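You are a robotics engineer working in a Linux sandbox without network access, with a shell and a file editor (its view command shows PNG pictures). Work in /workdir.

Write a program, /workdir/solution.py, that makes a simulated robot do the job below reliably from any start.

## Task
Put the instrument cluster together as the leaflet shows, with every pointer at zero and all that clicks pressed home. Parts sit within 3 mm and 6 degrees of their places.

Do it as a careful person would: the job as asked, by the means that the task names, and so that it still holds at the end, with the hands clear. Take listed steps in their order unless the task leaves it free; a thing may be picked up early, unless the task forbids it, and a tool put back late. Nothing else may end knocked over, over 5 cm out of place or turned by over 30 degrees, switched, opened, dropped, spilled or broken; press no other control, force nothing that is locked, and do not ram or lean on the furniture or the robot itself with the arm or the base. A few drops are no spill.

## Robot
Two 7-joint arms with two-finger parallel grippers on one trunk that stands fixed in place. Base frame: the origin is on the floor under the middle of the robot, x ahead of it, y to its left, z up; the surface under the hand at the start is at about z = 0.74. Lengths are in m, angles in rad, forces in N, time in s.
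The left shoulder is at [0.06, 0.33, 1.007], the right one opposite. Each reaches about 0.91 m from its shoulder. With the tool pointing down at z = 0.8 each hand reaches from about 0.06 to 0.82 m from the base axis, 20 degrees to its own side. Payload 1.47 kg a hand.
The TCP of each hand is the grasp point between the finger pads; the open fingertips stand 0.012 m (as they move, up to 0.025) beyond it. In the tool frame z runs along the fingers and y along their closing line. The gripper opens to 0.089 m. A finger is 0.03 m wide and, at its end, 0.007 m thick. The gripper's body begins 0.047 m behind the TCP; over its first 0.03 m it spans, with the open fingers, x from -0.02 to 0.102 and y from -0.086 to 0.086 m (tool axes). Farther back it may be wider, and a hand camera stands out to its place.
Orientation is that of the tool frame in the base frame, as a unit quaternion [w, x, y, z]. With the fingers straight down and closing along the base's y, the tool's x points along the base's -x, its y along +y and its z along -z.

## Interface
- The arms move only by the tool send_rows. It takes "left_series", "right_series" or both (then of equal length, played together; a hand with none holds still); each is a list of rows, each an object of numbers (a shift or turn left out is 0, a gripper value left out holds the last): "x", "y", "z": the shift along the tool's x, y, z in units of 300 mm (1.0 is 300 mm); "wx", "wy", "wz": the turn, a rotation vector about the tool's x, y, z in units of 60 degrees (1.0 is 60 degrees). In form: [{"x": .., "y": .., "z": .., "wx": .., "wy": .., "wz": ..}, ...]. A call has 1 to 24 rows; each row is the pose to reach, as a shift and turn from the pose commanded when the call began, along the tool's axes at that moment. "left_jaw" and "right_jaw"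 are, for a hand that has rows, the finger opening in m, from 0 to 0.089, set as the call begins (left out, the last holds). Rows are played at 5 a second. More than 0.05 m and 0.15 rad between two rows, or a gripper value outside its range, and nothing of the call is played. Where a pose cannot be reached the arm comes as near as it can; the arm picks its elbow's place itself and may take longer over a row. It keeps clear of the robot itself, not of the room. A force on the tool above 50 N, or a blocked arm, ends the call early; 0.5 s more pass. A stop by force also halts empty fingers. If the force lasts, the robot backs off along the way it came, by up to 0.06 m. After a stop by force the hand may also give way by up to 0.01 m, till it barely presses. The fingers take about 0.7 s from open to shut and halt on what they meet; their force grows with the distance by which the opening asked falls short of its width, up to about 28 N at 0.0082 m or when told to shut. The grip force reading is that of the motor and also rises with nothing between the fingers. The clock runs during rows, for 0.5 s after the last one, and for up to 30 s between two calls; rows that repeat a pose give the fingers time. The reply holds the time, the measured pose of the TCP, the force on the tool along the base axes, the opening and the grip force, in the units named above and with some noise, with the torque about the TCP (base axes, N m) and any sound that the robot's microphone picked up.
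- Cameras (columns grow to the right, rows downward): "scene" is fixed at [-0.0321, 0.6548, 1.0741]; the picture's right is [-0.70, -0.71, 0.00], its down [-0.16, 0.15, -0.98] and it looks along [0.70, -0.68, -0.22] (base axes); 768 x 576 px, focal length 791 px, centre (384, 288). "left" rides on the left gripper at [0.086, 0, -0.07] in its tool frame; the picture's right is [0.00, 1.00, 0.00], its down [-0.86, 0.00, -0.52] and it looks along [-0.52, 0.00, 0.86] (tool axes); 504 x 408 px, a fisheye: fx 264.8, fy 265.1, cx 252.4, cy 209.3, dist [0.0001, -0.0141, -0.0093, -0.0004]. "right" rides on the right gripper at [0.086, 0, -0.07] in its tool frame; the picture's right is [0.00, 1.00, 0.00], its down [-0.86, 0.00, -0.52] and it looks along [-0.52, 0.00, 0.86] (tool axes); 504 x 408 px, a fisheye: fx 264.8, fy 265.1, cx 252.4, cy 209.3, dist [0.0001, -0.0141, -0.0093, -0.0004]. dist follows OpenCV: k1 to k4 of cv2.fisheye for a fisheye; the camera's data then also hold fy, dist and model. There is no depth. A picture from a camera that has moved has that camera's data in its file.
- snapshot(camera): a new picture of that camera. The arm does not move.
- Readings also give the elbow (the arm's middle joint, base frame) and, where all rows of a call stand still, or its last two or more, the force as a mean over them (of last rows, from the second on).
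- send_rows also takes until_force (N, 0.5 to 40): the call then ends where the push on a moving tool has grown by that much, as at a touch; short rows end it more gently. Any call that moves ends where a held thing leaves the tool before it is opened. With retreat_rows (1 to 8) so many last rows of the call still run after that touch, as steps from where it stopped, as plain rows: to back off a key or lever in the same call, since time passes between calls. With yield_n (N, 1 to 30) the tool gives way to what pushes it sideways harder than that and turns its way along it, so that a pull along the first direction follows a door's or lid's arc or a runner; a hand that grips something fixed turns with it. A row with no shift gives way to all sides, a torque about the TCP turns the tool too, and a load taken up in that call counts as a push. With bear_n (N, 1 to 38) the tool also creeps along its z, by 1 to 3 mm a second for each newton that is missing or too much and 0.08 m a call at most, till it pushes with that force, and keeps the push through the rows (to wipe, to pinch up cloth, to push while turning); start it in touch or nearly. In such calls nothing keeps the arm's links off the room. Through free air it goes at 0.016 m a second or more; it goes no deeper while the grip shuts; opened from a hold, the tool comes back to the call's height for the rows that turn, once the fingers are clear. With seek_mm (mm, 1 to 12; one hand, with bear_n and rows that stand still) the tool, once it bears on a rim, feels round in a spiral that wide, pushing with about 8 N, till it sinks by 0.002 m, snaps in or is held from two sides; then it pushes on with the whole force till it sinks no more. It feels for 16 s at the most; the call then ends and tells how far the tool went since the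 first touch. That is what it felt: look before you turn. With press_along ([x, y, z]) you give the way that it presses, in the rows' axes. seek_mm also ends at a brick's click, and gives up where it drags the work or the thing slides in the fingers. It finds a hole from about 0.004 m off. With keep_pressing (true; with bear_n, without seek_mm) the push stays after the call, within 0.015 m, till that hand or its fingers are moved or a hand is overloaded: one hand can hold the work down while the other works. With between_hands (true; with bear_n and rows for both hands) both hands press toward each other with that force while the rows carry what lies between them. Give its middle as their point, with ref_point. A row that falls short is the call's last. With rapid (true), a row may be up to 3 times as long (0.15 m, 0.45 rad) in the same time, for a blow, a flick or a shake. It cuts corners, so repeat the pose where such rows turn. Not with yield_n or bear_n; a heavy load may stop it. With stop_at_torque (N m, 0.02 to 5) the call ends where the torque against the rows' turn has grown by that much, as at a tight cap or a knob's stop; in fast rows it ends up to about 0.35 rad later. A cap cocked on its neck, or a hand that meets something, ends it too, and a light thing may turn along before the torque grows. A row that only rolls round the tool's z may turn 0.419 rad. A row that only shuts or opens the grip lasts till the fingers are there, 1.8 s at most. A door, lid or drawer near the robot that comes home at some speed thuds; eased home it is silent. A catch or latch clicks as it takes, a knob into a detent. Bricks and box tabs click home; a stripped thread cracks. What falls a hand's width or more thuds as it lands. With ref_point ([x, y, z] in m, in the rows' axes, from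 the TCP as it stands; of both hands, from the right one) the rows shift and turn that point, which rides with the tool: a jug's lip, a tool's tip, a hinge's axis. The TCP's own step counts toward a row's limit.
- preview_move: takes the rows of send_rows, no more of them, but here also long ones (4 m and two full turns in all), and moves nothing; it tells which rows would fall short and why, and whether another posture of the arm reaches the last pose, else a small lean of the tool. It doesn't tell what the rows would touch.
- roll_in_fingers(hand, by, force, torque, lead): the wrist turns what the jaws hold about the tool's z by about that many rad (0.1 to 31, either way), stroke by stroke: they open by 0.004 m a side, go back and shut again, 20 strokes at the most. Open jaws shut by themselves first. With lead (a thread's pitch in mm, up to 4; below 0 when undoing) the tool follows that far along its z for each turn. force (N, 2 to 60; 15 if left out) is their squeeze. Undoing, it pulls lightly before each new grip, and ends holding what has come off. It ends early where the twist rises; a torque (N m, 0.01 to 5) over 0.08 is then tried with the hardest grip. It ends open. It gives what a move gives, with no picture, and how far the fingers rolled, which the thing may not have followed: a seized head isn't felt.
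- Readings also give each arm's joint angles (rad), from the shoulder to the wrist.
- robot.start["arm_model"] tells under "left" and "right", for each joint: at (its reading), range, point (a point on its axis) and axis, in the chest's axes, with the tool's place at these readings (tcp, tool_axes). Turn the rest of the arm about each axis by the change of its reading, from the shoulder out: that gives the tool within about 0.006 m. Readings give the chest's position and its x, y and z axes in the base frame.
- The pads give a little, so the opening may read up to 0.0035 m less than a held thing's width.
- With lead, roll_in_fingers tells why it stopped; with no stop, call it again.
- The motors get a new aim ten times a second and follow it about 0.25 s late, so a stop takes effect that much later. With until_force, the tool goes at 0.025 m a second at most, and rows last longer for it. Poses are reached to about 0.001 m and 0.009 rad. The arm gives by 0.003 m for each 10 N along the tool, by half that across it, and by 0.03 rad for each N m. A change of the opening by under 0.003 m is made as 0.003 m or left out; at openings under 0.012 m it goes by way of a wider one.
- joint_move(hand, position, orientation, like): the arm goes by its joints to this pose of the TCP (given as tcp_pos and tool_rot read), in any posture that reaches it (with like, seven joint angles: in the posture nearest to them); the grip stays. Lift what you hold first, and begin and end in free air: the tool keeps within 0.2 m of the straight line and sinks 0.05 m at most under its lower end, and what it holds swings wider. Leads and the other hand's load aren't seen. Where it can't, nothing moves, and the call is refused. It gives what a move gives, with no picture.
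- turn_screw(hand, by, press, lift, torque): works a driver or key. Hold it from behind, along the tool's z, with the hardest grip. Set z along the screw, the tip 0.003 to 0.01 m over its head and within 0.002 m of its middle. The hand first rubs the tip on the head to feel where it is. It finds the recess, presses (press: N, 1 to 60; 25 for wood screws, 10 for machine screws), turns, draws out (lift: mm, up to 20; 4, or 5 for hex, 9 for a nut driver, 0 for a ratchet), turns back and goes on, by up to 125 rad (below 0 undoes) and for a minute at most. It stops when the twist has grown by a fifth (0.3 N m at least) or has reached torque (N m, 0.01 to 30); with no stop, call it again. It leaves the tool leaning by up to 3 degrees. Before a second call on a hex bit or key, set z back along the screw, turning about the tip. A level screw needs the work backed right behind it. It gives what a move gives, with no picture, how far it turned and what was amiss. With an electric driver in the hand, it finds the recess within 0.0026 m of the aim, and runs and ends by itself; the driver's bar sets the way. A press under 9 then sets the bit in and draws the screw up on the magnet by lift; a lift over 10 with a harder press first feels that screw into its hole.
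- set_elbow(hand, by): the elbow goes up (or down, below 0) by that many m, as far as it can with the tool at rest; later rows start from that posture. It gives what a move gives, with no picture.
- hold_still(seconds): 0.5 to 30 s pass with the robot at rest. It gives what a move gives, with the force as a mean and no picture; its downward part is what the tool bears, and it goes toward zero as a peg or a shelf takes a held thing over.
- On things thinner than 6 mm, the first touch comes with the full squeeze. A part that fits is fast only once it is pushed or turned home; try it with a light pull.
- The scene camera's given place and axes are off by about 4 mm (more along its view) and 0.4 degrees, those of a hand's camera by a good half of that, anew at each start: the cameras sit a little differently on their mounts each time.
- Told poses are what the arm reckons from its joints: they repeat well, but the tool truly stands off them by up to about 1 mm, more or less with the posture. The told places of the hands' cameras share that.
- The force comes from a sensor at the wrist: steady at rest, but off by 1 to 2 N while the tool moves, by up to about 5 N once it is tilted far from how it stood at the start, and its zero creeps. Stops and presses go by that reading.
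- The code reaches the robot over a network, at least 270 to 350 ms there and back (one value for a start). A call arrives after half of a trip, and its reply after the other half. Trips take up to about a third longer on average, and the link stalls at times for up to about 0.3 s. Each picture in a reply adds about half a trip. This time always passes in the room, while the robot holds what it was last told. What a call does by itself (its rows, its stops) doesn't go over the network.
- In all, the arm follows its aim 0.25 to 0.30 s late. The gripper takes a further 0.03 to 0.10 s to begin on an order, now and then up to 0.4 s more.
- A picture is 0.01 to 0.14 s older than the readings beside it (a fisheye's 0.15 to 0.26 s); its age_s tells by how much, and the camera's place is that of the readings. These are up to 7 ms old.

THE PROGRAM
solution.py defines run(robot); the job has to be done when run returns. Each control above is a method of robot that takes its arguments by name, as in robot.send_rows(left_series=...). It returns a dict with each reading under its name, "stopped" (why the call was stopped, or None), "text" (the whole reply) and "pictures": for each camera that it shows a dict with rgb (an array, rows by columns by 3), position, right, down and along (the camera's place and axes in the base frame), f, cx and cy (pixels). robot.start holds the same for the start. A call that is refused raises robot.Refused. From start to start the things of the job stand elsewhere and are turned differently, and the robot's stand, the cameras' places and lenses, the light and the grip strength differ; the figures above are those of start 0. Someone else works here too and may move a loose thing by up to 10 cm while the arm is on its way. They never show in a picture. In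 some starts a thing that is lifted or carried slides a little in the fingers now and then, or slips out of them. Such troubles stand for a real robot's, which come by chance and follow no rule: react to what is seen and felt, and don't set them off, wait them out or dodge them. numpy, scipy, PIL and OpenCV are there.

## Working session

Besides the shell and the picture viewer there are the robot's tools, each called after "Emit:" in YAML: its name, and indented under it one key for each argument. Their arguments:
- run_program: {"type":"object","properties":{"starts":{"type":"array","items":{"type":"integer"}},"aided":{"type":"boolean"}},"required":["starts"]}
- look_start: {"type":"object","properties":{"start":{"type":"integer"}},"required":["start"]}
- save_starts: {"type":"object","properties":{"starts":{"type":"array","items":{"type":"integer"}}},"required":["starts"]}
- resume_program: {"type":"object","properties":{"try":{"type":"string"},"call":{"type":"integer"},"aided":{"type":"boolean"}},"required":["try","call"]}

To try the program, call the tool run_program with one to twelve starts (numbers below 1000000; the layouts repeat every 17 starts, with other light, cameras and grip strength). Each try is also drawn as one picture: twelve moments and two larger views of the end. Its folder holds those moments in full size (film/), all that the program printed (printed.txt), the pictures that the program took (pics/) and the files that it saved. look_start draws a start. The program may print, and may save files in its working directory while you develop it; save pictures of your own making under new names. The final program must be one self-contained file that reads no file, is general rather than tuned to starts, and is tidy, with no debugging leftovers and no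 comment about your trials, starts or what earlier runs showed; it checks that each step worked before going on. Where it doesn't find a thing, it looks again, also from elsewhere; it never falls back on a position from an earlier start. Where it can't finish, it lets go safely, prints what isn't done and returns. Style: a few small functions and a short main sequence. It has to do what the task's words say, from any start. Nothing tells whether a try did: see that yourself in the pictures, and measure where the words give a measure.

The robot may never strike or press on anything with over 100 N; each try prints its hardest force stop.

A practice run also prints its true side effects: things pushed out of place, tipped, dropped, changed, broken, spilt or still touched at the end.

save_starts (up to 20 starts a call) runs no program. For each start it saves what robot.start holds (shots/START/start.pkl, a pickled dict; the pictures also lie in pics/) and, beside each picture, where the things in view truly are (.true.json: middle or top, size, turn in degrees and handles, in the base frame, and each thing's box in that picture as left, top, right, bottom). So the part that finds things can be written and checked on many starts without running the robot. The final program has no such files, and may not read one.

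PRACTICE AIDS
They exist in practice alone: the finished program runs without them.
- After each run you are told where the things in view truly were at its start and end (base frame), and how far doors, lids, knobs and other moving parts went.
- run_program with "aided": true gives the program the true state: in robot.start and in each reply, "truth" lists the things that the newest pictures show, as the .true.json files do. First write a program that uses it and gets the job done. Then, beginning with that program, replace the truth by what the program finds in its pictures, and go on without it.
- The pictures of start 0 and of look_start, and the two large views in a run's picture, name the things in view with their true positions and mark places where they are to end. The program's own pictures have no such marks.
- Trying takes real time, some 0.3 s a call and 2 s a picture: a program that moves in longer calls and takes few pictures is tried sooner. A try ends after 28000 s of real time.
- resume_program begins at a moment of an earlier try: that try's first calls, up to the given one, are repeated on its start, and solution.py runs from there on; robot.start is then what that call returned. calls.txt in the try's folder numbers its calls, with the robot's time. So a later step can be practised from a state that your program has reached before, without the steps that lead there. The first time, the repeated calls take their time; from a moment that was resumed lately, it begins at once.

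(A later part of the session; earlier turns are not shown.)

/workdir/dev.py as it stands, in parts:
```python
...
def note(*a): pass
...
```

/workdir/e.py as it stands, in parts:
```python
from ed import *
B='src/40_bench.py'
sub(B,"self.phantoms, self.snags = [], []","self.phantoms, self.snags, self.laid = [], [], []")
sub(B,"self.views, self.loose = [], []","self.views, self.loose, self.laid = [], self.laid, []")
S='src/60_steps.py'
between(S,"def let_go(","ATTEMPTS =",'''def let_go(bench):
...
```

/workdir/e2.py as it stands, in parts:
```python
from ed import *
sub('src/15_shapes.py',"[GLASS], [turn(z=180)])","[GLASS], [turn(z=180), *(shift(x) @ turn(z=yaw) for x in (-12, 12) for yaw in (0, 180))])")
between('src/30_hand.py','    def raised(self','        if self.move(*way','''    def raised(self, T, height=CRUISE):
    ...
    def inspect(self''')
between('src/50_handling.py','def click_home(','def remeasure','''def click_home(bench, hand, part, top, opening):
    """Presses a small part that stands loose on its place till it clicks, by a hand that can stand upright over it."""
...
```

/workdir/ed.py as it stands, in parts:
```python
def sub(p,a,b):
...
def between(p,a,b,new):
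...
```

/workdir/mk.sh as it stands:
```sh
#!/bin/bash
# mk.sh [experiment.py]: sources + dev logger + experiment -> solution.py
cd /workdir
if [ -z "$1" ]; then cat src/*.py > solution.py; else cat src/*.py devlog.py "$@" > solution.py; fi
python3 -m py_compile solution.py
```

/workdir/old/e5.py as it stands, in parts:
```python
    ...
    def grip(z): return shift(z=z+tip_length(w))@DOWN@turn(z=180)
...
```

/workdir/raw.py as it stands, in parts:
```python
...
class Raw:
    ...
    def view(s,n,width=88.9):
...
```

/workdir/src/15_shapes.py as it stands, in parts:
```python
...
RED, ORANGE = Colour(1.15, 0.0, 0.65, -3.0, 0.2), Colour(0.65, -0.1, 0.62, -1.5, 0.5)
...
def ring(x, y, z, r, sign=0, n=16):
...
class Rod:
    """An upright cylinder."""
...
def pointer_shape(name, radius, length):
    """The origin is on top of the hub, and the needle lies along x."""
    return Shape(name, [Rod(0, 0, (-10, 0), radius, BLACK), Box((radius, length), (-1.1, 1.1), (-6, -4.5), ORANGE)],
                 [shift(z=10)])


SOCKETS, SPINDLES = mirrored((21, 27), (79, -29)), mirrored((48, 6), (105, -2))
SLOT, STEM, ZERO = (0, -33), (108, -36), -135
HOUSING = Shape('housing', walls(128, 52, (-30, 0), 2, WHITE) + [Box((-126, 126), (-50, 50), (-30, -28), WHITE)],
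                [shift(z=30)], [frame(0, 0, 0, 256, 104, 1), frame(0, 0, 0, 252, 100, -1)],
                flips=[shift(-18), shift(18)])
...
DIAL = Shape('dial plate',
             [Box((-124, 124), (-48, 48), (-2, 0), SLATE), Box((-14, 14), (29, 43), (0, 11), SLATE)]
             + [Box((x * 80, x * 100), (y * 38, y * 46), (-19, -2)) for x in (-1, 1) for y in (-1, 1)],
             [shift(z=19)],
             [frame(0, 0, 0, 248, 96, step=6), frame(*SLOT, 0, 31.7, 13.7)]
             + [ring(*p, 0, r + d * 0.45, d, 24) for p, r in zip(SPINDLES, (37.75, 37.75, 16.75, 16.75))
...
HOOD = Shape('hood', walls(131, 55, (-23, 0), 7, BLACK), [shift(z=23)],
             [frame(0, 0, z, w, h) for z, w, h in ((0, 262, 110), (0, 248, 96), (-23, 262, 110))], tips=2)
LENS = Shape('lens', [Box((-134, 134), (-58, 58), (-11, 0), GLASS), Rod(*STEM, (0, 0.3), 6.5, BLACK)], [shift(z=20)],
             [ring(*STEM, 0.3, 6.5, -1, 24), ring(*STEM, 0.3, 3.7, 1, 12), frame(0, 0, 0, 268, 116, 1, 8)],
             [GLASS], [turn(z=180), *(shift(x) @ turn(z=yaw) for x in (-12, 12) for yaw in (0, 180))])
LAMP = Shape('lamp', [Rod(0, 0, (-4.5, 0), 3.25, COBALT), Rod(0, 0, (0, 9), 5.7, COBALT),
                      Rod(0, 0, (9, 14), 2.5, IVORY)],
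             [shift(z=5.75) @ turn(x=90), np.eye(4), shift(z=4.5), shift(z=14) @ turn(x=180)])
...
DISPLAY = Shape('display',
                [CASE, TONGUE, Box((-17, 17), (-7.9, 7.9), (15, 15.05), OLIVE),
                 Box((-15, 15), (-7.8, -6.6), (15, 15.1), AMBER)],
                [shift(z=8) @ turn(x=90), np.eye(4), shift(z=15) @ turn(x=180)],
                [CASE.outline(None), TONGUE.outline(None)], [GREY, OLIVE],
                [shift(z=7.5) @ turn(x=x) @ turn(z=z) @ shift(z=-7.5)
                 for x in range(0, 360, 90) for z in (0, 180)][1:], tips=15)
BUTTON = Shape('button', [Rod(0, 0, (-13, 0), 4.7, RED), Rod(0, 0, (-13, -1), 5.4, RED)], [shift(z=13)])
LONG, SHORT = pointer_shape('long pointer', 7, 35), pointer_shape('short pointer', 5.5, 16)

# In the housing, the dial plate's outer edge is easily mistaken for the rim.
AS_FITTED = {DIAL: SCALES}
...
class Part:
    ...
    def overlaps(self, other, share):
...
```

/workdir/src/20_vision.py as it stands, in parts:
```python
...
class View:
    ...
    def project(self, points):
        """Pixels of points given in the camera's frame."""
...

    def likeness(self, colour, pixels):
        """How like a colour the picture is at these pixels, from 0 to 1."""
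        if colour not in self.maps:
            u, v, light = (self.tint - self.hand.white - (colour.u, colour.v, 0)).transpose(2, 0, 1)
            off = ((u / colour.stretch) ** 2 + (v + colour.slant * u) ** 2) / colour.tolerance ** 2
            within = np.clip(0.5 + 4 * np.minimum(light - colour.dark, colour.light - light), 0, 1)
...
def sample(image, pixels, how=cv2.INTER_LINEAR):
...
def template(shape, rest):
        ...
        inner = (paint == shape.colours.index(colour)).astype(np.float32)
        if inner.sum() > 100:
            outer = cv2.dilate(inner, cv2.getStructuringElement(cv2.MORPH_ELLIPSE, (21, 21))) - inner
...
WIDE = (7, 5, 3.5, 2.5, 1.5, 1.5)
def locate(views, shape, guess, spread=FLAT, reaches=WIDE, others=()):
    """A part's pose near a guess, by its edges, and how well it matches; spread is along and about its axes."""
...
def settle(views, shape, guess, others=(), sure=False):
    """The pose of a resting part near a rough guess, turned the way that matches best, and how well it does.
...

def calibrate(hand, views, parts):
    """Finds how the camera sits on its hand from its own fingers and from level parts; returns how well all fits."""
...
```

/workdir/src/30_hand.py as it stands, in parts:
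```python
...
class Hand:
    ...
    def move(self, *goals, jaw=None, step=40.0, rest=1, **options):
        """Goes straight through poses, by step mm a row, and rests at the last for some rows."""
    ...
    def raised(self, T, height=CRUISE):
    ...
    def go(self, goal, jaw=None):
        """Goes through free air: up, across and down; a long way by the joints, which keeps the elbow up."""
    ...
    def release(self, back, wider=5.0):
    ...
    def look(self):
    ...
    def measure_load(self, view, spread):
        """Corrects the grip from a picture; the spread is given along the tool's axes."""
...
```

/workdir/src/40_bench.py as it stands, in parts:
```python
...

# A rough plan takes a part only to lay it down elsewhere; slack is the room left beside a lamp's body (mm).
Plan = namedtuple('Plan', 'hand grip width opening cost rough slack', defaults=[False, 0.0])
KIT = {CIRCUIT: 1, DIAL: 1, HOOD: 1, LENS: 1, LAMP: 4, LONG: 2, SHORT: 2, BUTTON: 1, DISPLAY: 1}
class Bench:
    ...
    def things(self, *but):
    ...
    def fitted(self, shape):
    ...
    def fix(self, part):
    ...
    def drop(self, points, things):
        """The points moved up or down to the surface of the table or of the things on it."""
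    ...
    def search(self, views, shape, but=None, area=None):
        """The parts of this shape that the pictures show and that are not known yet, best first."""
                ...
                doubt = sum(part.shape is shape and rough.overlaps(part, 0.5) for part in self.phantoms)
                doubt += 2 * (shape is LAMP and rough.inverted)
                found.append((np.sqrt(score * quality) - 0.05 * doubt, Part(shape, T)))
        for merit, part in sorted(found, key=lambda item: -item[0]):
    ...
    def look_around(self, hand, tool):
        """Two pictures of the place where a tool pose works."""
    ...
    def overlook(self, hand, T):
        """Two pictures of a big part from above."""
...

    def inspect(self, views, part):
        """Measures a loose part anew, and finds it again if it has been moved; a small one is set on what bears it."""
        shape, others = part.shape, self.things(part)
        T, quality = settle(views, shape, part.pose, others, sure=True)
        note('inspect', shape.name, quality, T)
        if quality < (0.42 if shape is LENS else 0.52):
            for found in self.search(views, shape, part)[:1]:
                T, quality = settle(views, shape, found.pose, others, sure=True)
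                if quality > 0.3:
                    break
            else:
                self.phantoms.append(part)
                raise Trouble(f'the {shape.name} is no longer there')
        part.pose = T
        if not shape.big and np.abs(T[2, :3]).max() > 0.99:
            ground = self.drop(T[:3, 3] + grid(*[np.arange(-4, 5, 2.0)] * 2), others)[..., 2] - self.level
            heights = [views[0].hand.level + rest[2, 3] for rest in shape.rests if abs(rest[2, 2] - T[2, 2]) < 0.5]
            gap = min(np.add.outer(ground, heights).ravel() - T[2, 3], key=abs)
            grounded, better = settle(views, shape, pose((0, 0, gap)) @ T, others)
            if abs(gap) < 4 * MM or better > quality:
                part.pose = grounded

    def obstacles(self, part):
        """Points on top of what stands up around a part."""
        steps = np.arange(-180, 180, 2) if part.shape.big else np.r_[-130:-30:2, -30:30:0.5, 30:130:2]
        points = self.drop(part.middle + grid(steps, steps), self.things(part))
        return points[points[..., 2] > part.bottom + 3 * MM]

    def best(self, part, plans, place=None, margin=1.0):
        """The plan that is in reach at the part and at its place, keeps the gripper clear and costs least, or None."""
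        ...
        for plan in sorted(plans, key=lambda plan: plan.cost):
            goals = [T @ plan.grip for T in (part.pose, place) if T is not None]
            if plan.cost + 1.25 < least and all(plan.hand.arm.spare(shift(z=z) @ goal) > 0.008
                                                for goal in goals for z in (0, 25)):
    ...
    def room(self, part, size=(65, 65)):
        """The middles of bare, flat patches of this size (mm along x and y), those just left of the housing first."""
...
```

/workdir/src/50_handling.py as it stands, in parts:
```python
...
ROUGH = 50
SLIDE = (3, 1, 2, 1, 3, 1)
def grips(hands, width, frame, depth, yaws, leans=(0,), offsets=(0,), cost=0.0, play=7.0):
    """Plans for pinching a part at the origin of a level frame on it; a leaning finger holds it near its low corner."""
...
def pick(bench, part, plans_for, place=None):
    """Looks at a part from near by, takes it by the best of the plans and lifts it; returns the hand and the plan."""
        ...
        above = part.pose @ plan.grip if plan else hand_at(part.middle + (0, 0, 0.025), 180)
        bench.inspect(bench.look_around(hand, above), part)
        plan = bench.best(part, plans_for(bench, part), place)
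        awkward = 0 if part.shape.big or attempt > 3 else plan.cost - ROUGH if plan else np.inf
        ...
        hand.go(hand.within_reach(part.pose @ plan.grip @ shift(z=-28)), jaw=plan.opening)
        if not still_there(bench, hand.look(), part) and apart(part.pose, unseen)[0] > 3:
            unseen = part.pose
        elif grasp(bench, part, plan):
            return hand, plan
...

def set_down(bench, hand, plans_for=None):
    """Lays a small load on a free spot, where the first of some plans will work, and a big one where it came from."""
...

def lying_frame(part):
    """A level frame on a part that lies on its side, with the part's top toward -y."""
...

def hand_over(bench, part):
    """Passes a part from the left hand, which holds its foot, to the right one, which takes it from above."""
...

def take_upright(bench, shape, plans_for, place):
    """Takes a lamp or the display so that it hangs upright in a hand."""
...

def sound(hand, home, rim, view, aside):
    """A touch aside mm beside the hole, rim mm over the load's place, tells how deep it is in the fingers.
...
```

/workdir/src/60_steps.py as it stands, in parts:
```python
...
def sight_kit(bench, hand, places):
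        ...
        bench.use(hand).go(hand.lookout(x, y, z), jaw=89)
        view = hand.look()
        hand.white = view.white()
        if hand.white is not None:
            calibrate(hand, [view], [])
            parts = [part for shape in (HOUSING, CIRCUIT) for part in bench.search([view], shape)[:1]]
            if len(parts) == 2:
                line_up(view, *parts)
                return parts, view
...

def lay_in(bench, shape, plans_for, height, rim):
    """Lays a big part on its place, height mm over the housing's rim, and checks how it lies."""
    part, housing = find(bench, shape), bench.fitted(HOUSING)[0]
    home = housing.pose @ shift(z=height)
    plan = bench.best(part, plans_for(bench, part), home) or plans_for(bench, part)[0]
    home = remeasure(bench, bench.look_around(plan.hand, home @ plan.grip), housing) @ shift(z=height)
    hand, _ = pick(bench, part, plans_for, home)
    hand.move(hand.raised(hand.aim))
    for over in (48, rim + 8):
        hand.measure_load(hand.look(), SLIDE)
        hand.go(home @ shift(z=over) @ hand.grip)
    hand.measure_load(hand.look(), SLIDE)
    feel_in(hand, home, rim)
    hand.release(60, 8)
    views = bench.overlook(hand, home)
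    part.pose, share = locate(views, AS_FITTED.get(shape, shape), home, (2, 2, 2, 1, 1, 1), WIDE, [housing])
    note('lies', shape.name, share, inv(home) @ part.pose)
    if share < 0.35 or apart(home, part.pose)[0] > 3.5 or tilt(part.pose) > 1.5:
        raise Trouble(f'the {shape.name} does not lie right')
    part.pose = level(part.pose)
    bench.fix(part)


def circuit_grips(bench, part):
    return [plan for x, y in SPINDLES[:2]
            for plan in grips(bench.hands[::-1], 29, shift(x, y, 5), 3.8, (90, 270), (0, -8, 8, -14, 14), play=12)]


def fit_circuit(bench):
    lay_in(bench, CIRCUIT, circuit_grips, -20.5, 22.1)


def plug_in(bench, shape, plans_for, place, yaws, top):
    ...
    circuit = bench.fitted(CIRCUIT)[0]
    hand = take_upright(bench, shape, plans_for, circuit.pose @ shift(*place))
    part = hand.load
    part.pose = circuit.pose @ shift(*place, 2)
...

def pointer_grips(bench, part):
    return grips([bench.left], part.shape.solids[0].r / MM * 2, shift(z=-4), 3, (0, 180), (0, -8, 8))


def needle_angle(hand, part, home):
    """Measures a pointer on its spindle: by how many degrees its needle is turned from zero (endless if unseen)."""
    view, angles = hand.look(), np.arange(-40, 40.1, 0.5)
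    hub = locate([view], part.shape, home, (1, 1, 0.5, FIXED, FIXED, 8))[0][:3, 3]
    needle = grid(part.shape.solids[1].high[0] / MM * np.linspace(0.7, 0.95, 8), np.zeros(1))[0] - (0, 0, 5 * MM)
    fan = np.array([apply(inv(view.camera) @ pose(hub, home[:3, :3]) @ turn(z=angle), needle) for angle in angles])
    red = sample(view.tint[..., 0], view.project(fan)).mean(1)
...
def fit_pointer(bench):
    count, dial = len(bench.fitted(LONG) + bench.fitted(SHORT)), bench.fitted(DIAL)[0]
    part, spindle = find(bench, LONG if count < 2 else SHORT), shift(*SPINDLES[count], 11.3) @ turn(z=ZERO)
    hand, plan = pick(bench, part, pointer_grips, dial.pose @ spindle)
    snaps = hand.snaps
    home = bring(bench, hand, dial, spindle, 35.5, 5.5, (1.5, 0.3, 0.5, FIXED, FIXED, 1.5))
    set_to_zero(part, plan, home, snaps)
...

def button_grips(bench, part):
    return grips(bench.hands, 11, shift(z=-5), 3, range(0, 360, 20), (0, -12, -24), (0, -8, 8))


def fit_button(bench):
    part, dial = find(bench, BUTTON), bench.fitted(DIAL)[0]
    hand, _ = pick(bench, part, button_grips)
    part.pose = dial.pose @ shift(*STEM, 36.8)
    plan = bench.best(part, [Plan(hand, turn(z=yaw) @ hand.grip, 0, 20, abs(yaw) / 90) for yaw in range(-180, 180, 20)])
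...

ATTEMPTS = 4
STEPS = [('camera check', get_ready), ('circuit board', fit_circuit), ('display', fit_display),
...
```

View /workdir/v/a.png

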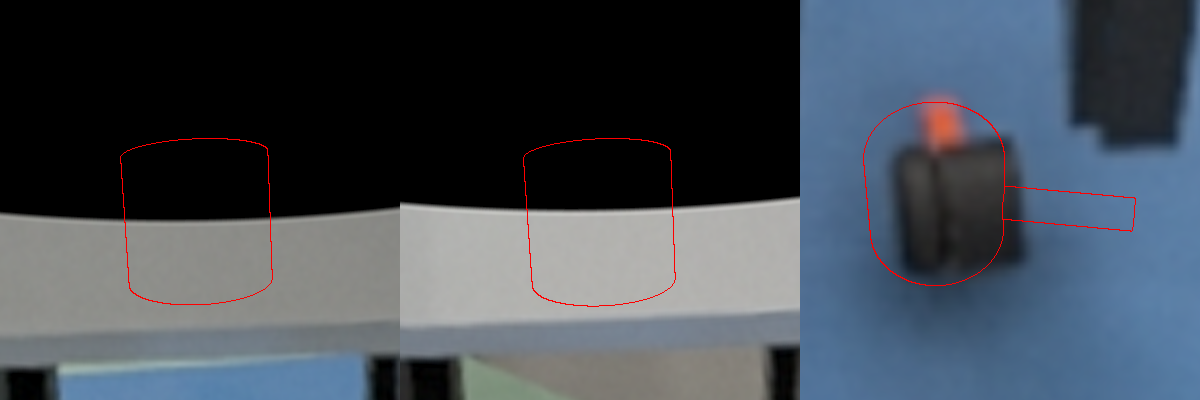

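```bash
cd /workdir && cat > e_.py <<'EOF'
from ed import *
# highlights
sub('src/20_vision.py','''    def likeness(self, colour, pixels):
        """How like a colour the picture is at these pixels, from 0 to 1."""
        if colour not in self.maps:
            u, v, light = (self.tint - self.hand.white - (colour.u, colour.v, 0)).transpose(2, 0, 1)
''','''    def balanced(self):
        """The tint against white; a channel at the camera's limit is taken to be as bright as the brightest."""
        u, v, light = (self.tint - self.hand.white).transpose(2, 0, 1)
        channels, full = np.array([u + light, light, v + light]), self.rgb.transpose(2, 0, 1) > 247
        red, green, blue = np.where(full, channels.max(0), channels)
        return np.dstack([red - green, blue - green, np.where(full[1], np.maximum(green, 0.1), green)])

    def likeness(self, colour, pixels):
        """How like a colour the picture is at these pixels, from 0 to 1."""
        if colour not in self.maps:
            u, v, light = (self.balanced() - (colour.u, colour.v, 0)).transpose(2, 0, 1)
''')
sub('src/20_vision.py','if inner.sum() > 100:','if inner.sum() > 60:')
sub('src/20_vision.py','''def calibrate(hand, views, parts):''','''def wrong_end(view, part):
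    """A pointer or button has a hole in its foot: tells whether the end toward the camera is not the one expected."""
    C, red = inv(view.camera) @ part.pose, view.tint[..., 0] + view.tint[..., 2]
    foot = inv(C)[2, 3] < 0
    rings = [ring(0, 0, 2 * foot * part.shape.middle[2] / MM, r) for r in (0.8, 0.78 * part.shape.solids[0].r / MM)]
    middle, rim = np.median(sample(red, view.project(apply(C, np.array(rings)[..., :3]))), 1)
    note('hole', part.shape.name, rim - middle, part.pose)
    return (rim - middle > 0.5) != foot


def calibrate(hand, views, parts):''')
# shapes
sub('src/15_shapes.py','''                 [shift(z=10)])
''','''                 [shift(z=10), shift(z=radius) @ spin((0, np.arcsin((radius - 1.1) / length), 0)) @ turn(x=90)])
''')
sub('src/15_shapes.py','''Rod(0, 0, (-13, -1), 5.4, RED)], [shift(z=13)])''','''Rod(0, 0, (-13, -1), 5.4, RED)],
               [shift(z=13), shift(z=5.4) @ turn(x=90)])''')
sub('src/15_shapes.py','''pointer_shape('short pointer', 5.5, 16)
''','''pointer_shape('short pointer', 5.5, 16)
HOLLOW = (LONG, SHORT, BUTTON)
''')
sub('src/15_shapes.py','''(-23, 262, 110))], tips=2)''','''(-23, 262, 110))],
             flips=[shift(-7), shift(7)], tips=2)''')
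# bench
sub('src/40_bench.py','''# A rough plan takes a part only to lay it down elsewhere; slack is the room left beside a lamp's body (mm).
Plan = namedtuple('Plan', 'hand grip width opening cost rough slack', defaults=[False, 0.0])''',
'''# A rough plan takes a part only to lay it down elsewhere, tipped by tip degrees so that it falls onto its next face.
# slack is the room left beside a lamp's body (mm).
Plan = namedtuple('Plan', 'hand grip width opening cost rough slack tip', defaults=[False, 0.0, 0.0])''')
sub('src/40_bench.py','''                doubt += 2 * (shape is LAMP and rough.inverted)
''','''                doubt += 2 * (shape is LAMP and rough.inverted) + (shape in HOLLOW and not rough.upright)
''')
between('src/40_bench.py','    def inspect(self','    def obstacles','''    def inspect(self, views, part):
        """Measures a loose part anew, and finds it again if it has been moved or lies otherwise."""
        shape, others = part.shape, self.things(part)
        T, quality = settle(views, shape, part.pose, others, sure=True)
        note('inspect', shape.name, quality, T)
        lost = quality < (0.42 if shape is LENS else 0.52)
        for found in self.search(views, shape, part)[:1] if lost or shape in HOLLOW and quality < 0.72 else []:
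            fit = settle(views, shape, found.pose, others, sure=True)
            note('again', shape.name, fit[1], fit[0])
            if fit[1] > (0.3 if lost else quality):
                (T, quality), lost = fit, False
        if lost:
            self.phantoms.append(part)
            raise Trouble(f'the {shape.name} is no longer there')
        part.pose = T
        if not shape.big and (shape is not DISPLAY or np.abs(T[2, :3]).max() > 0.99):
            self.ground(views, part, quality)

    def ground(self, views, part, quality):
        """Sets a small part on what bears it, unless it is clearly seen to lie higher."""
        T, others = part.pose, self.things(part)
        below = self.drop(T[:3, 3] + grid(*[np.arange(-4, 5, 2.0)] * 2), others)[..., 2] - self.level
        heights = [rest[2, 3] for rest in part.shape.rests if abs(rest[2, 2] - T[2, 2]) < 0.5] or [0.0]
        gap = min(np.add.outer(below, heights).ravel() + views[0].hand.level - T[2, 3], key=abs)
        grounded, better = settle(views, part.shape, pose((0, 0, gap)) @ T, others)
        if gap > -4 * MM or better > quality:
            part.pose = grounded

''')
sub('src/40_bench.py','''            goals = [T @ plan.grip for T in (part.pose, place) if T is not None]
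''','''            goals = [T @ plan.grip for T in (part.pose, None if plan.rough else place) if T is not None]
''')
# handling
sub('src/50_handling.py','''        bench.inspect(bench.look_around(hand, above), part)
''','''        bench.inspect(bench.overlook(hand, part.pose) if part.shape is HOOD else bench.look_around(hand, above), part)
''')
sub('src/50_handling.py','''        if not still_there(bench, hand.look(), part) and apart(part.pose, unseen)[0] > 3:
            unseen = part.pose
''','''        view = hand.look()
        if not still_there(bench, view, part) and apart(part.pose, unseen)[0] > 3:
            unseen = part.pose
        elif part.shape in HOLLOW and wrong_end(view, part):
            part.pose = part.pose @ turn(x=180) @ shift(z=-2 * part.shape.middle[2] / MM)
            plan = bench.best(part, plans_for(bench, part), place)
''')
between('src/50_handling.py','def set_down(','def lying_frame','''def set_down(bench, hand, plans_for=None, tip=0.0):
    """Lays a small load on a free spot, where the first of some plans will work, and a big one where it came from.

    With tip, the hand leans by so many degrees, and the load falls the rest of a quarter turn.
    """
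    part, origin = hand.load, hand.origin
    pointing = origin[:3, 2]
    if part.shape is DISPLAY and abs(pointing[2]) > 0.7:
        tip = 55
    if tip:
        axis = hand.grip[:3, 1]
        origin = origin @ turn(*90 * axis)
        hand.grip = pose(part.shape.middle) @ turn(*(tip - 90) * axis) @ pose(-part.shape.middle) @ hand.grip
        pointing = (origin @ hand.grip)[:3, 2]
    for spot in [] if part.shape.big else bench.room(part):
        for direction in (0, -45, 45, -90, 90):
            T = turn(z=direction - np.degrees(np.arctan2(pointing[1], pointing[0]))) @ origin
            T = part.pose = pose(spot - [*apply(T, part.shape.middle)[:2], apply(T, part.shape.hull)[:, 2].min()]) @ T
            laying = bench.best(part, [Plan(hand, hand.grip, 0, hand.width + 8, 0)], margin=3)
            if laying and laying.cost < 5:
                if plans_for is None or bench.best(part, plans_for(bench, part)[:1], margin=4.5):
                    return lay(hand, T)
    lay(hand, origin)


''')
sub('src/50_handling.py','''def hand_over(bench, part):''','''def righting_grips(bench, part):
    """Plans to tip a fallen pointer or button: from its head onto its side, and from there onto its foot.

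    It is held at the fingers' edge, beside the needle; where that fails, anyhow, to lay it elsewhere.
    """
    width, length = 2 * part.shape.solids[-(part.shape is BUTTON)].r / MM, -2 * part.shape.middle[2] / MM
    hands, leans = bench.hands, (0, -15, 15, -25, 25)
    if part.inverted:
        foot, yaws = shift(z=4 - length) @ turn(x=180), range(0, 360, 30) if part.shape is BUTTON else [180]
        tipping = grips(hands, width, foot, 3, yaws, offsets=[-12], cost=ROUGH)
        moving = grips(hands, width, foot, 3, (0, 180), leans, (0, -10, 10), ROUGH + 10)
    else:
        flat = turn(z=-np.degrees(np.arctan2(part.pose[2, 0], part.pose[2, 1]))) @ turn(x=-90)
        tipping = grips(hands, width, flat, 4, [90], offsets=[-9 if part.shape is BUTTON else -12], cost=ROUGH)
        moving = grips(hands, length, shift(z=-length / 2) @ flat, 3.5, (0, 180), leans, (0, -10, 10), ROUGH + 10)
    return [plan._replace(tip=70) for plan in tipping] + moving


def hand_over(bench, part):''')
between('src/50_handling.py','def take_upright(','def sound(','''def take_upright(bench, shape, plans_for, place=None):
    """Takes a small part so that it hangs upright in a hand; returns the hand and the plan by which it was picked."""
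    find(bench, shape)
    parts = [part for part in bench.loose if part.shape is shape]
    part = next((part for part in parts if bench.best(part, plans_for(bench, part))), parts[0])
    for _ in range(6):
        hand, plan = pick(bench, part, plans_for, place if part.upright or shape in HOLLOW else None)
        if not plan.rough:
            return hand if part.upright else hand_over(bench, part), plan
        set_down(bench, hand, plans_for, plan.tip)
    raise Trouble(f'the {shape.name} could not be stood up')


''')
# steps
between('src/60_steps.py','def lay_in(','def circuit_grips','''def lay_in(bench, shape, plans_for, height, rim):
    """Lays a big part on its place, height mm over the housing's rim, and again if it does not lie right."""
    part, housing = find(bench, shape), bench.fitted(HOUSING)[0]
    home = housing.pose @ shift(z=height)
    if not part.overlaps(housing, 0.2):
        plan = bench.best(part, plans_for(bench, part), home) or plans_for(bench, part)[0]
        home = remeasure(bench, bench.look_around(plan.hand, home @ plan.grip), housing) @ shift(z=height)
    for _ in range(3):
        hand, _ = pick(bench, part, plans_for, home)
        hand.move(hand.raised(hand.aim))
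        for over in (48, rim + 8):
            hand.measure_load(hand.look(), SLIDE)
            hand.go(home @ shift(z=over) @ hand.grip)
        hand.measure_load(hand.look(), SLIDE)
        feel_in(hand, home, rim)
        hand.release(60, 8)
        if lies_right(bench.overlook(hand, home), part, home, housing):
            part.pose = level(part.pose)
            return bench.fix(part)
    raise Trouble(f'the {shape.name} does not lie right')


def lies_right(views, part, home, housing):
    shape = AS_FITTED.get(part.shape, part.shape)
    part.pose, share = max((locate(views, shape, home @ flip, (2, 2, 2, 1, 1, 1), WIDE, [housing])
                            for flip in shape.flips), key=lambda fit: fit[1])
    note('lies', shape.name, share, inv(home) @ part.pose)
    return share > 0.35 and np.less(apart(home, part.pose), (3.5, 3)).all() and tilt(part.pose) < 1.5


''')
sub('src/60_steps.py','''    hand = take_upright(bench, shape, plans_for, circuit.pose @ shift(*place))
''','''    hand, _ = take_upright(bench, shape, plans_for, circuit.pose @ shift(*place))
''')
between('src/60_steps.py','def pointer_grips(','def needle_angle','''def pointer_grips(bench, part):
    """The left hand sets the pointers; one that it cannot take as it stands is laid elsewhere."""
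    if not part.upright:
        return righting_grips(bench, part)
    width, hub = 2 * part.shape.solids[0].r / MM, shift(z=-4)
    return (grips([bench.left], width, hub, 3, (0, 180), (0, -8, 8))
            + grips(bench.hands, width, hub, 3, (0, 20, 160, 180, 200, 340), (0, -15, 15), (0, -10, 10), ROUGH))


''')
sub('src/60_steps.py','''    part, spindle = find(bench, LONG if count < 2 else SHORT), shift(*SPINDLES[count], 11.3) @ turn(z=ZERO)
    hand, plan = pick(bench, part, pointer_grips, dial.pose @ spindle)
    snaps = hand.snaps
''','''    spindle = shift(*SPINDLES[count], 11.3) @ turn(z=ZERO)
    hand, plan = take_upright(bench, LONG if count < 2 else SHORT, pointer_grips, dial.pose @ spindle)
    part, snaps = hand.load, hand.snaps
''')
sub('src/60_steps.py','''def button_grips(bench, part):
''','''def button_grips(bench, part):
    if not part.upright:
        return righting_grips(bench, part)
''')
sub('src/60_steps.py','''    part, dial = find(bench, BUTTON), bench.fitted(DIAL)[0]
    hand, _ = pick(bench, part, button_grips)
''','''    hand, _ = take_upright(bench, BUTTON, button_grips)
    part, dial = hand.load, bench.fitted(DIAL)[0]
''')
sub('src/60_steps.py','ATTEMPTS = 4','ATTEMPTS = 6')
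EOF
python3 e_.py && OMP_NUM_THREADS=1 python3 t90.py | grep -v "^ *\[" ; OMP_NUM_THREADS=1 python3 t94.py | tail -12
```

```text
010_left [ 0.076 -0.11   5.118]
   housing [(np.float64(0.56), [18.0, 3.0, 0.0, 0.0, 0.0, 180.0]), (np.float64(0.21), [-118.0, 10.0, 0.0, 0.0, 0.0, 174.0])]
     at truth 0.8296409770846404 0.996268656716418 0.6667446407364449 [[1.3, 0.8, 0.5, -0.0, -0.0, -179.9]]
   circuit board [(np.float64(0.57), [1.0, 4.0, -0.0, 0.0, 0.0, -0.0]), (np.float64(0.22), [-153.0, 4.0, -0.0, 0.0, 0.0, 180.0]), (np.float64(0.22), [151.0, -21.0, -0.0, 0.0, 0.0, -18.0])]
     at truth 0.8337998621498418 0.9799196787148594 0.679647917070768 [[0.6, 0.5, -0.4, -0.5, -0.2, 0.2]]
022_right [ 0.138 -0.14   5.628]
   housing [(np.float64(0.58), [16.0, 2.0, 0.0, 0.0, 0.0, 180.0]), (np.float64(0.21), [-145.0, 268.0, 0.0, 0.0, 0.0, 180.0]), (np.float64(0.21), [-120.0, 9.0, 0.0, 0.0, 0.0, 174.0])]
     at truth 0.6718600869106217 0.6605166051660517 0.6832035686551916 [[0.6, 0.8, 1.8, 0.0, -0.0, -180.0]]
   circuit board [(np.float64(0.58), [-1.0, -1.0, -0.0, 0.0, 0.0, -0.0]), (np.float64(0.22), [-155.0, 2.0, -0.0, 0.0, 0.0, 180.0]), (np.float64(0.21), [153.0, -19.0, -0.0, 0.0, 0.0, -15.0])]
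     at truth 0.7567492568111375 0.8473895582329317 0.69422140518854 [[-0.8, -1.0, -0.2, 0.1, -0.2, 0.2]]
025_right [ 0.138 -0.141  5.617]
   housing [(np.float64(0.55), [20.0, 2.0, 0.0, 0.0, 0.0, 180.0]), (np.float64(0.26), [-116.0, 9.0, 0.0, 0.0, 0.0, 177.0]), (np.float64(0.19), [-330.0, 30.0, 0.0, 0.0, 0.0, 174.0])]
     at truth 0.6713714762923927 0.7402135231316725 0.6025294294531128 [[-2.1, 1.2, 1.8, 0.0, -0.0, -179.8]]
   circuit board [(np.float64(0.6), [-1.0, -1.0, -0.0, 0.0, 0.0, -0.0]), (np.float64(0.23), [150.0, -18.0, -0.0, 0.0, 0.0, -15.0])]
     at truth 0.7791610327894549 0.8663967611336032 0.6959738874412579 [[-1.1, -0.6, -0.4, -0.6, 0.1, 0.2]]
027_right [ 0.136 -0.137  5.526]
   housing [(np.float64(0.55), [13.0, 5.0, 0.0, 0.0, 0.0, 180.0]), (np.float64(0.2), [-4.0, 148.0, 0.0, 0.0, 0.0, 180.0]), (np.float64(0.2), [-123.0, 12.0, 0.0, 0.0, 0.0, 174.0])]
     at truth 0.6431326442758722 0.6462585034013606 0.6502358767870385 [[29.4, 0.9, 1.8, 0.0, -0.0, -180.0]]
   circuit board [(np.float64(0.54), [-1.0, 2.0, -0.0, 0.0, 0.0, -0.0])]
     at truth 0.765298800947469 0.8866396761133604 0.6642008407613349 [[-0.4, -0.7, -0.3, 0.0, -0.4, 0.1]]
survey None
[550.25 113.07 753.86  91.12  90.  ] 0.7481574608052577 0.7476427028600187 0.7482320784038836
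None
[(-90, 24), (-105, 24), (-75, 24), (-60, 24), (-120, 24), (-90, 17), (-75, 17), (-105, 17), (-135, 24), (-45, 24), (-60, 17), (-120, 17), (-45, 17), (-135, 17), (-30, 24), (-150, 24), (-90, 10), (-75, 10), (-105, 10), (-60, 10), (-120, 10), (-30, 17), (-150, 17), (-135, 10), (-45, 10), (-165, 24), (-15, 24), (-30, 10), (-150, 10), (0, 24), (180, 24), (-165, 17), (-15, 17)]
-90 24 (np.float64(-1.5833324291425603), np.float64(33.000720539432464))
-105 24 (np.float64(-1.5833324368428352), np.float64(32.33845466715586))
-75 24 (np.float64(-1.5833324256554921), np.float64(32.48671982916404))
-60 24 (np.float64(-1.5833324041316714), np.float64(32.85658160879411))
-120 24 (np.float64(-1.583332494706597), np.float64(29.836982085309504))
-90 17 (np.float64(-1.583332474309624), np.float64(33.00000000000004))
-75 17 (np.float64(-1.5833324553708317), np.float64(30.551243882689754))
-105 17 (np.float64(-1.5833324962279611), np.float64(32.547257330724584))
```

```bash
cd /workdir && cat > x1.py <<'EOF'
def _trial(shape,plans_for):
    def f(bench):
        def first(b,p): return [q._replace(tip=70) for q in grips([b.left],2*p.shape.solids[0].r/MM if shape is not BUTTON else 11,shift(z=-4),3,[180] if shape is not BUTTON else range(0,360,30),offsets=[-12],cost=ROUGH)]
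        part=find(bench,shape)
        if part.upright:
            hand,plan=pick(bench,part,first); set_down(bench,hand,None,70)
            bench.inspect(bench.look_around(hand,hand_at(part.middle+(0,0,.025),180)),part); note('lying',shape.name,0,part.pose)
            for yaw in (90,180,270):
                hand.go(hand_at(part.middle+(0,0,.045),yaw)@shift(-35),jaw=89); hand.look()
        bench.loose=[part]+[p for p in bench.loose if p is not part]
        hand,plan=take_upright(bench,shape,plans_for); hand.move(hand.raised(hand.aim)); v=hand.look(); note('HELD',shape.name,wrong_end(v,hand.load),hand.load.pose)
        set_down(bench,hand)
    return f
STEPS[1:]=[('short',_trial(SHORT,pointer_grips)),('long',_trial(LONG,pointer_grips)),('button',_trial(BUTTON,button_grips))]
TRIES=2
EOF
./mk.sh full.py x1.py
```

```text
(no output)
```

Emit:
run_program:
  starts: [79,0]
  aided: true

```text
start 79: the program ran to its end; ended at 824 s after 395 calls; force stops 0; side effects: none; picture: runs/036_start79/film.png
truly, at the start (base frame, m): cluster circuit board middle [0.653, 0.02, 0.786], turned -90.0 degrees; dial plate middle [0.657, 0.387, 0.759], turned 105.0 degrees; blue dial lamp middle [0.515, 0.169, 0.754], turned -94.0 degrees; blue dial lamp middle [0.424, 0.325, 0.754], turned 1.0 degrees; blue dial lamp middle [0.748, 0.131, 0.746], turned 61.0 degrees; blue dial lamp middle [0.439, 0.371, 0.754], turned 40.0 degrees; mileage display middle [0.412, 0.424, 0.756], turned 141.0 degrees; long orange pointer middle [0.494, 0.229, 0.759], turned -90.0 degrees; long orange pointer middle [0.494, 0.337, 0.759], turned -90.0 degrees; short orange pointer middle [0.5, 0.277, 0.759], turned -90.0 degrees; short orange pointer middle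 [0.5, 0.385, 0.759], turned -90.0 degrees; black cluster hood middle [0.516, -0.286, 0.759], turned -90.0 degrees; clear cluster lens middle [0.664, -0.286, 0.763], turned -90.0 degrees; red trip button middle [0.734, 0.226, 0.746], turned 169.0 degrees; cluster housing middle [0.503, 0.02, 0.763], turned -90.0 degrees; wide blue kit board middle [0.565, 0.158, 0.75], turned -90.0 degrees
truly, at the end (base frame, m): cluster circuit board middle [0.653, 0.02, 0.786], turned -90.0 degrees; dial plate middle [0.657, 0.387, 0.759], turned 105.0 degrees; blue dial lamp middle [0.515, 0.169, 0.754], turned -94.0 degrees; blue dial lamp middle [0.424, 0.325, 0.754], turned 1.0 degrees; blue dial lamp middle [0.748, 0.131, 0.746], turned 61.0 degrees; blue dial lamp middle [0.439, 0.371, 0.754], turned 40.0 degrees; mileage display middle [0.412, 0.424, 0.756], turned 141.0 degrees; long orange pointer middle [0.494, 0.229, 0.759], turned -90.0 degrees; long orange pointer middle [0.459, 0.288, 0.753], turned -157.0 degrees; short orange pointer middle [0.5, 0.277, 0.759], turned -90.0 degrees; short orange pointer middle [0.446, 0.253, 0.752], turned -28.0 degrees; black cluster hood middle [0.516, -0.286, 0.759], turned -90.0 degrees; clear cluster lens middle [0.664, -0.286, 0.763], turned -90.0 degrees; red trip button middle [0.595, 0.183, 0.754], turned 166.0 degrees; small blue kit board middle [0.584, -0.286, 0.753], turned -90.0 degrees; wide blue kit board middle [0.565, 0.158, 0.75], turned -90.0 degrees
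395 All parts are fitted.
395 cpu 192

start 0: the program ran to its end; ended at 902 s after 431 calls; force stops 0; side effects: none; picture: runs/036_start0/film.png
truly, at the start (base frame, m): cluster circuit board middle [0.653, -0.08, 0.786], turned -90.0 degrees; dial plate middle [0.653, 0.205, 0.763], turned -90.0 degrees; blue dial lamp middle [0.532, 0.091, 0.754], turned -98.0 degrees; blue dial lamp middle [0.734, 0.271, 0.746], turned -10.0 degrees; mileage display middle [0.534, 0.339, 0.756], turned 18.0 degrees; long orange pointer middle [0.494, 0.129, 0.759], turned -90.0 degrees; long orange pointer middle [0.494, 0.237, 0.759], turned -90.0 degrees; short orange pointer middle [0.5, 0.177, 0.759], turned -90.0 degrees; short orange pointer middle [0.5, 0.285, 0.759], turned -90.0 degrees; black cluster hood middle [0.487, -0.408, 0.759], turned -96.0 degrees; clear cluster lens middle [0.634, -0.424, 0.763], turned -96.0 degrees; red trip button middle [0.42, -0.009, 0.754], turned -32.0 degrees; cluster housing middle [0.503, -0.08, 0.763], turned -90.0 degrees; wide blue kit board middle [0.565, 0.058, 0.75], turned -90.0 degrees; small blue kit board middle [0.554, -0.415, 0.753], turned -96.0 degrees
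truly, at the end (base frame, m): cluster circuit board middle [0.655, -0.096, 0.786], turned -89.0 degrees; dial plate middle [0.649, 0.188, 0.763], turned -89.0 degrees; blue dial lamp middle [0.531, 0.073, 0.754], turned 83.0 degrees; mileage display middle [0.528, 0.32, 0.756], turned 18.0 degrees; long orange pointer middle [0.45, 0.186, 0.753], turned -54.0 degrees; long orange pointer middle [0.438, 0.198, 0.753], turned 4.0 degrees; short orange pointer middle [0.498, 0.157, 0.759], turned -89.0 degrees; short orange pointer middle [0.445, 0.132, 0.757], turned -3.0 degrees; black cluster hood middle [0.487, -0.408, 0.759], turned -96.0 degrees; clear cluster lens middle [0.634, -0.424, 0.763], turned -96.0 degrees; red trip button middle [0.421, -0.03, 0.754], turned -31.0 degrees; small blue kit board middle [0.554, -0.415, 0.753], turned -96.0 degrees
138 long: the long pointer is no longer there
427 long: the long pointer could not be stood up
431 Not done: long, button
431 cpu 265
```

```bash
cd /workdir && grep -v " plan \| found " runs/036_start0/notes.txt | cut -c1-110 | head -120; python3 t78.py 36:0 circuit
```

```text
== camera check (call 0, cpu 1)
 11 calibrated left 0.99 1.1 1.2 -5.7 0 0 0.3
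 20 calibrated right 0.96 0.6 -0.8 -0.3 -0.2 0 -0.1
== short (call 50, cpu 98)
 56 inspect short pointer 0.81 503.1 282.3 762.4 134.8 0
 58 still short pointer 0.72 1.1 -0.1 -0.1 0 0 1.6
 58 hole short pointer -0.27 502.4 283.1 764 135.7 0
 65 rows left 0.00 494.8 291.6 875.2 136 179.8
 77 inspect short pointer 0.44 458.8 294.8 757.6 15.7 90
 77 again short pointer 0.45 458.1 292 757.8 -154.1 0
 77 lying short pointer 0.00 458.1 291.9 758.3 -155.1 0
 95 inspect short pointer 0.48 458.6 291.9 757.3 -145.6 0
 95 again short pointer 0.51 458.7 292 757.5 174.5 0
 99 still short pointer 0.67 -1.4 0.4 0 0 0 5.3
 99 hole short pointer -0.24 459.9 291.6 758.2 -179.1 0
106 hole short pointer -0.10 459.7 292.5 856.1 -179 0
106 HELD short pointer 0.00 459.7 292.5 856.1 -179 0
== long (call 111, cpu 111)
117 inspect long pointer 0.87 503.2 228.3 764.4 134.6 0
119 still long pointer 0.77 0.2 0.3 0 0 0 0.2
119 hole long pointer -0.06 502.9 228.2 764.3 134.8 0
126 rows left 0.00 493.6 237.2 874.8 134.8 179.9
138 inspect long pointer 0.25 459.7 283.4 760.2 53.6 90
138  ERR 0.00 0 0 0 0 180 0
138 !! long: the long pointer is no longer there
== long (call 142, cpu 119)
178 inspect long pointer 0.86 503.6 120.2 763.1 135.1 0
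180 still long pointer 0.80 1.4 0.3 -0.1 0 0 0.2
180 hole long pointer -0.16 502.4 121 763.8 135.3 0
197 inspect long pointer 0.17 464.7 224.8 755.8 -13.9 90
197 again long pointer 0.77 478 218.7 755.5 -0.7 0
197 lying long pointer 0.00 478 219.4 758.2 -3.6 0
215 inspect long pointer 0.75 478 218.7 755.9 0.2 0
217 still long pointer 0.69 0.6 0.3 0 0 0 -2.8
217 hole long pointer -0.31 478.7 219 758.3 -0.9 0
222 snag long pointer 20.30 -0.2 0 0.6 0 0 0.1
227 inspect long pointer 0.76 478.2 218.7 757 0.9 0
229 still long pointer 0.68 0.8 0.9 0 0 0 -2.7
229 hole long pointer -0.39 478.9 219.8 758.2 -1.4 0
234 snag long pointer 21.30 -0.3 -0.3 0.5 0 0.2 0
239 inspect long pointer 0.73 478.3 219.9 755.5 -0.6 0
243 still long pointer 0.59 -0.1 -1.3 0 0 0 0.6
243 hole long pointer 0.13 478.5 218.3 758.2 2.4 0
248 snag long pointer 21.30 -0.3 0 -0.6 0.1 -0.1 0.1
253 inspect long pointer 0.75 480 218.2 756.6 3.2 0
257 still long pointer 0.74 -0.4 0 0 0 0 0.4
257 hole long pointer -0.08 479.5 218.2 758.1 4.1 0
270 inspect long pointer 0.58 443.9 193.2 753.7 10.1 0
270 again long pointer 0.76 445.3 188.5 753.6 14.9 86.6
274 still long pointer 0.70 0.1 0 -0.4 0 -2 0
274 hole long pointer 0.67 445.3 189.2 754.3 12.2 84
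280 inspect long pointer 0.75 443 198.4 753.8 15.1 97.4
282 still long pointer 0.60 0 0 0 0 -1.2 0
282 hole long pointer 0.47 442.7 198.7 754.8 16 97.8
299 inspect long pointer 0.86 446.7 200 758.7 -30.7 7.6
301 still long pointer 0.73 1 0.3 0 0 0 -0.6
301 hole long pointer 1.59 447.6 199.7 758.2 -31 7.5
305 inspect long pointer 0.88 445.9 198.8 747.2 -30.2 172.6
307 still long pointer 0.79 0.1 -0.3 0 0 0 0.6
307 hole long pointer 2.03 446.2 199 747.5 -30.9 172.6
324 inspect long pointer 0.26 459.3 238.4 759 -9.1 93.2
324 again long pointer 0.84 480.4 291.8 757.5 -39.4 0
330 top  -2.52 500.5 247.7 782.2 -75 180
332 shove long pointer 24.00 500.5 247.7 780.5 -75 180
338 inspect long pointer 0.11 472.4 314.5 757.7 -38.8 0
338 again long pointer 0.89 479 293.8 758.7 -40.3 0
344 top  -2.44 499.1 249.6 780.7 -75 180
346 shove long pointer 24.00 499.1 249.6 779.1 -75 180
352 inspect long pointer 0.08 471.2 315.5 755.5 -43 0
352 again long pointer 0.90 477.4 297 757.6 -41.8 0
358 top  -2.20 487.8 254.4 775.3 -90 180
360 shove long pointer 24.00 487.8 254.4 773.9 -90 180
366 inspect long pointer 0.20 479.6 320.8 754.7 -51.6 0
366 again long pointer 0.87 494.3 307.9 756.7 -83.1 0
370 still long pointer 0.79 -0.2 0.6 0 0 0 0.1
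370 hole long pointer 1.90 494.8 308 757.8 -82.7 0
374 inspect long pointer 0.91 494.6 307.8 748.5 -83.2 180
376 still long pointer 0.82 0.6 -0.2 0 0 0 -0.2
376 hole long pointer 1.81 494.9 307.3 748.4 -83 180
391 inspect long pointer 0.89 468.8 205.9 747.7 -125.6 180
393 still long pointer 0.79 0.6 0.1 0 0 0 -0.7
393 hole long pointer 2.33 468.4 205.4 748 -124.8 180
400 rows left 0.00 461.4 195.4 874.9 -124.8 179.7
412 inspect long pointer 0.13 463.6 231.9 752 119.8 90
412 again long pointer 0.80 438.4 259.6 754.4 179.6 90.5
416 still long pointer 0.62 0.6 0 -0.2 0 -0.2 0
416 hole long pointer 0.13 438.1 259.4 755.2 179.4 90.6
427  ERR 0.00 0 0 0 0 180 0
427 !! long: the long pointer could not be stood up
431 !! Not done: long, button
431 !! cpu 265
406 cluster circuit  [653. -82. 786.] -90.0 0
427 cluster circuit  [655. -96. 786.] -89.0 0
```

```bash
cd /workdir && grep -v " plan \| found " runs/036_start79/notes.txt | cut -c1-110 | head -100
```

```text
== camera check (call 0, cpu 1)
 11 calibrated left 0.98 -1.1 3 -0.7 0.3 -0.1 0.1
 20 calibrated right 0.83 -0.9 -0.9 -2 0.1 0.2 0.1
== short (call 50, cpu 101)
 56 inspect short pointer 0.81 503.7 381.7 762.4 134.8 0
 58 still short pointer 0.74 0.4 -0.2 0 0 0 -0.4
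 58 hole short pointer -0.04 503.6 382.1 764.4 134.3 0
 75 inspect short pointer 0.18 450.7 272.9 750.8 138.1 90
 75 again short pointer 0.74 441.1 275 755.8 161.5 0
 75 lying short pointer 0.00 441.3 275.5 759 159.5 0
 93 inspect short pointer 0.71 441.8 277.2 756.8 173.9 0
 93 again short pointer 0.71 441.8 277.3 756.9 174.8 0
 95 still short pointer 0.44 0.6 0.8 0 0 0 2.2
 95 hole short pointer 0.13 440.9 275.6 758.8 174.8 0
102 hole short pointer 0.36 440.7 275.4 856 175 0
102 HELD short pointer 0.00 440.7 275.4 856 175 0
== long (call 106, cpu 112)
112 inspect long pointer 0.85 503.4 327.8 763.3 134.2 0
114 still long pointer 0.80 0.7 -0.1 -0.1 0 0 0.9
114 hole long pointer -0.08 502.9 328.3 764.2 134.5 0
121 rows left 0.00 493.8 336.8 874.6 134.5 179.9
133 inspect long pointer 0.13 480 478.2 748.5 -58.9 90
133 again long pointer 0.73 493.9 478.4 750 -0.1 0
133 lying long pointer 0.00 493.9 478.2 750.9 0.9 0
151 inspect long pointer 0.73 493.6 478.4 749 -1.8 0
153 still long pointer 0.70 1.1 -0.2 0 0 0 2
153 hole long pointer -0.11 494.8 478.6 750.8 -2.2 0
158 snag long pointer 21.10 -0.2 0 0 0.1 -0.1 0.2
163 inspect long pointer 0.75 493.5 478.6 749.3 -3.9 0
167 still long pointer 0.62 -0.5 -1 0 0 0 5.4
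167 hole long pointer -0.14 493 477.7 750.8 0.3 0
172 snag long pointer 21.10 0.1 0.9 0.1 -0.1 -0.1 -0.3
177 inspect long pointer 0.73 494.8 478.3 748 0.6 0
181 still long pointer 0.52 0.4 -1.9 0 0 0 3.6
181 hole long pointer -0.15 495.1 475.9 750.8 7.6 0
186 snag long pointer 21.10 -0.3 0 0.5 -0.1 -0.1 0.1
191 inspect long pointer 0.73 495.6 475.5 749.3 9.2 0
195 still long pointer 0.69 0 -0.1 0 0 0 0.1
195 hole long pointer 0.06 495.6 475.6 750.7 9.3 0
200 snag long pointer 21.10 0 -0.4 -0.1 0.3 0 0.1
205 inspect long pointer 0.77 495.6 476.2 748 8.6 0
207 still long pointer 0.72 0.4 0.4 0 0 0 -1.7
207 hole long pointer 0.03 496.1 475.9 750.7 9.8 0
212 snag long pointer 21.10 0.3 0 0.2 -0.1 -0.1 0
217 inspect long pointer 0.70 495.9 475.4 749.5 10.7 0
217 again long pointer 0.70 495.9 475.4 749.5 10.8 0
221 still long pointer 0.62 0.2 -1 0 0 0 0.9
221 hole long pointer -0.04 496.4 474.2 750.8 13 0
226 snag long pointer 21.10 1.1 0.3 0.4 -0.2 0 0.1
233 inspect long pointer 0.72 498.6 474.6 749 12.9 0
237 still long pointer 0.67 -1.4 -0.9 0 0 0 -0.1
237 hole long pointer -0.03 497.3 472.8 750.8 15.2 0
242 snag long pointer 21.60 -0.3 0.3 0 0.2 0.3 0
251 inspect long pointer 0.73 499.5 473.2 748.6 15.5 0
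255 still long pointer 0.70 0 -0.3 0 0 0 1.9
255 hole long pointer 0.05 499.4 473.1 750.7 17.5 0
270 inspect long pointer 0.45 449.3 288.8 756.3 9.6 0
270 again long pointer 0.77 451.6 283.8 754.5 25.4 87.9
272 still long pointer 0.73 -0.5 0 0 0 0.5 0
272 hole long pointer -0.01 451.2 283.6 754.9 26 88.2
278 inspect long pointer 0.81 447.5 292.7 754.6 26.9 91.3
280 still long pointer 0.59 -0.1 0 0 0 0.3 0
280 hole long pointer 0.05 447.2 292.8 755.6 26.6 91.6
287 rows left 0.00 440.5 304 874.5 116.6 178.5
299 inspect long pointer 0.65 481.3 487.5 749.4 -121.8 1.6
299 again long pointer 0.86 481.2 487.6 750.6 -127 0
301 still long pointer 0.84 -1.2 -0.3 -0.1 0 0 -0.1
301 hole long pointer 0.01 481.7 488.8 750.6 -127.2 0
308 hole long pointer -0.12 481.4 489 855.6 -127.2 0.1
308 HELD long pointer 0.00 481.4 489 855.6 -127.2 0.1
== button (call 313, cpu 165)
319 inspect button 0.87 734.2 225.7 753.4 0 0
321 still button 0.89 0.1 0.3 0 0 0 0
321 hole button -0.08 734.3 226 753.7 0 0
338 inspect button 0.91 459.3 479.1 745.2 19.9 90
338 lying button 0.00 459.4 479 746.1 10 90
354 inspect button 0.85 459.5 479 745.8 26.7 90
356 still button 0.84 0 0.1 0.1 0.7 0 0
356 hole button 0.07 459.5 479.1 746.1 29 90
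363 rows left 0.00 459.3 487.3 875.2 90.6 180
375 inspect button 0.88 458.6 477.5 753.8 90 0
379 still button 0.90 0.1 0.1 -0.1 0 0 0
379 hole button -0.06 458.4 477.7 753.8 90 0
386 hole button -0.06 457.9 477.8 858.1 89.7 0
386 HELD button 0.00 457.9 477.8 858.1 89.7 0
395 !! All parts are fitted.
395 !! cpu 192
```

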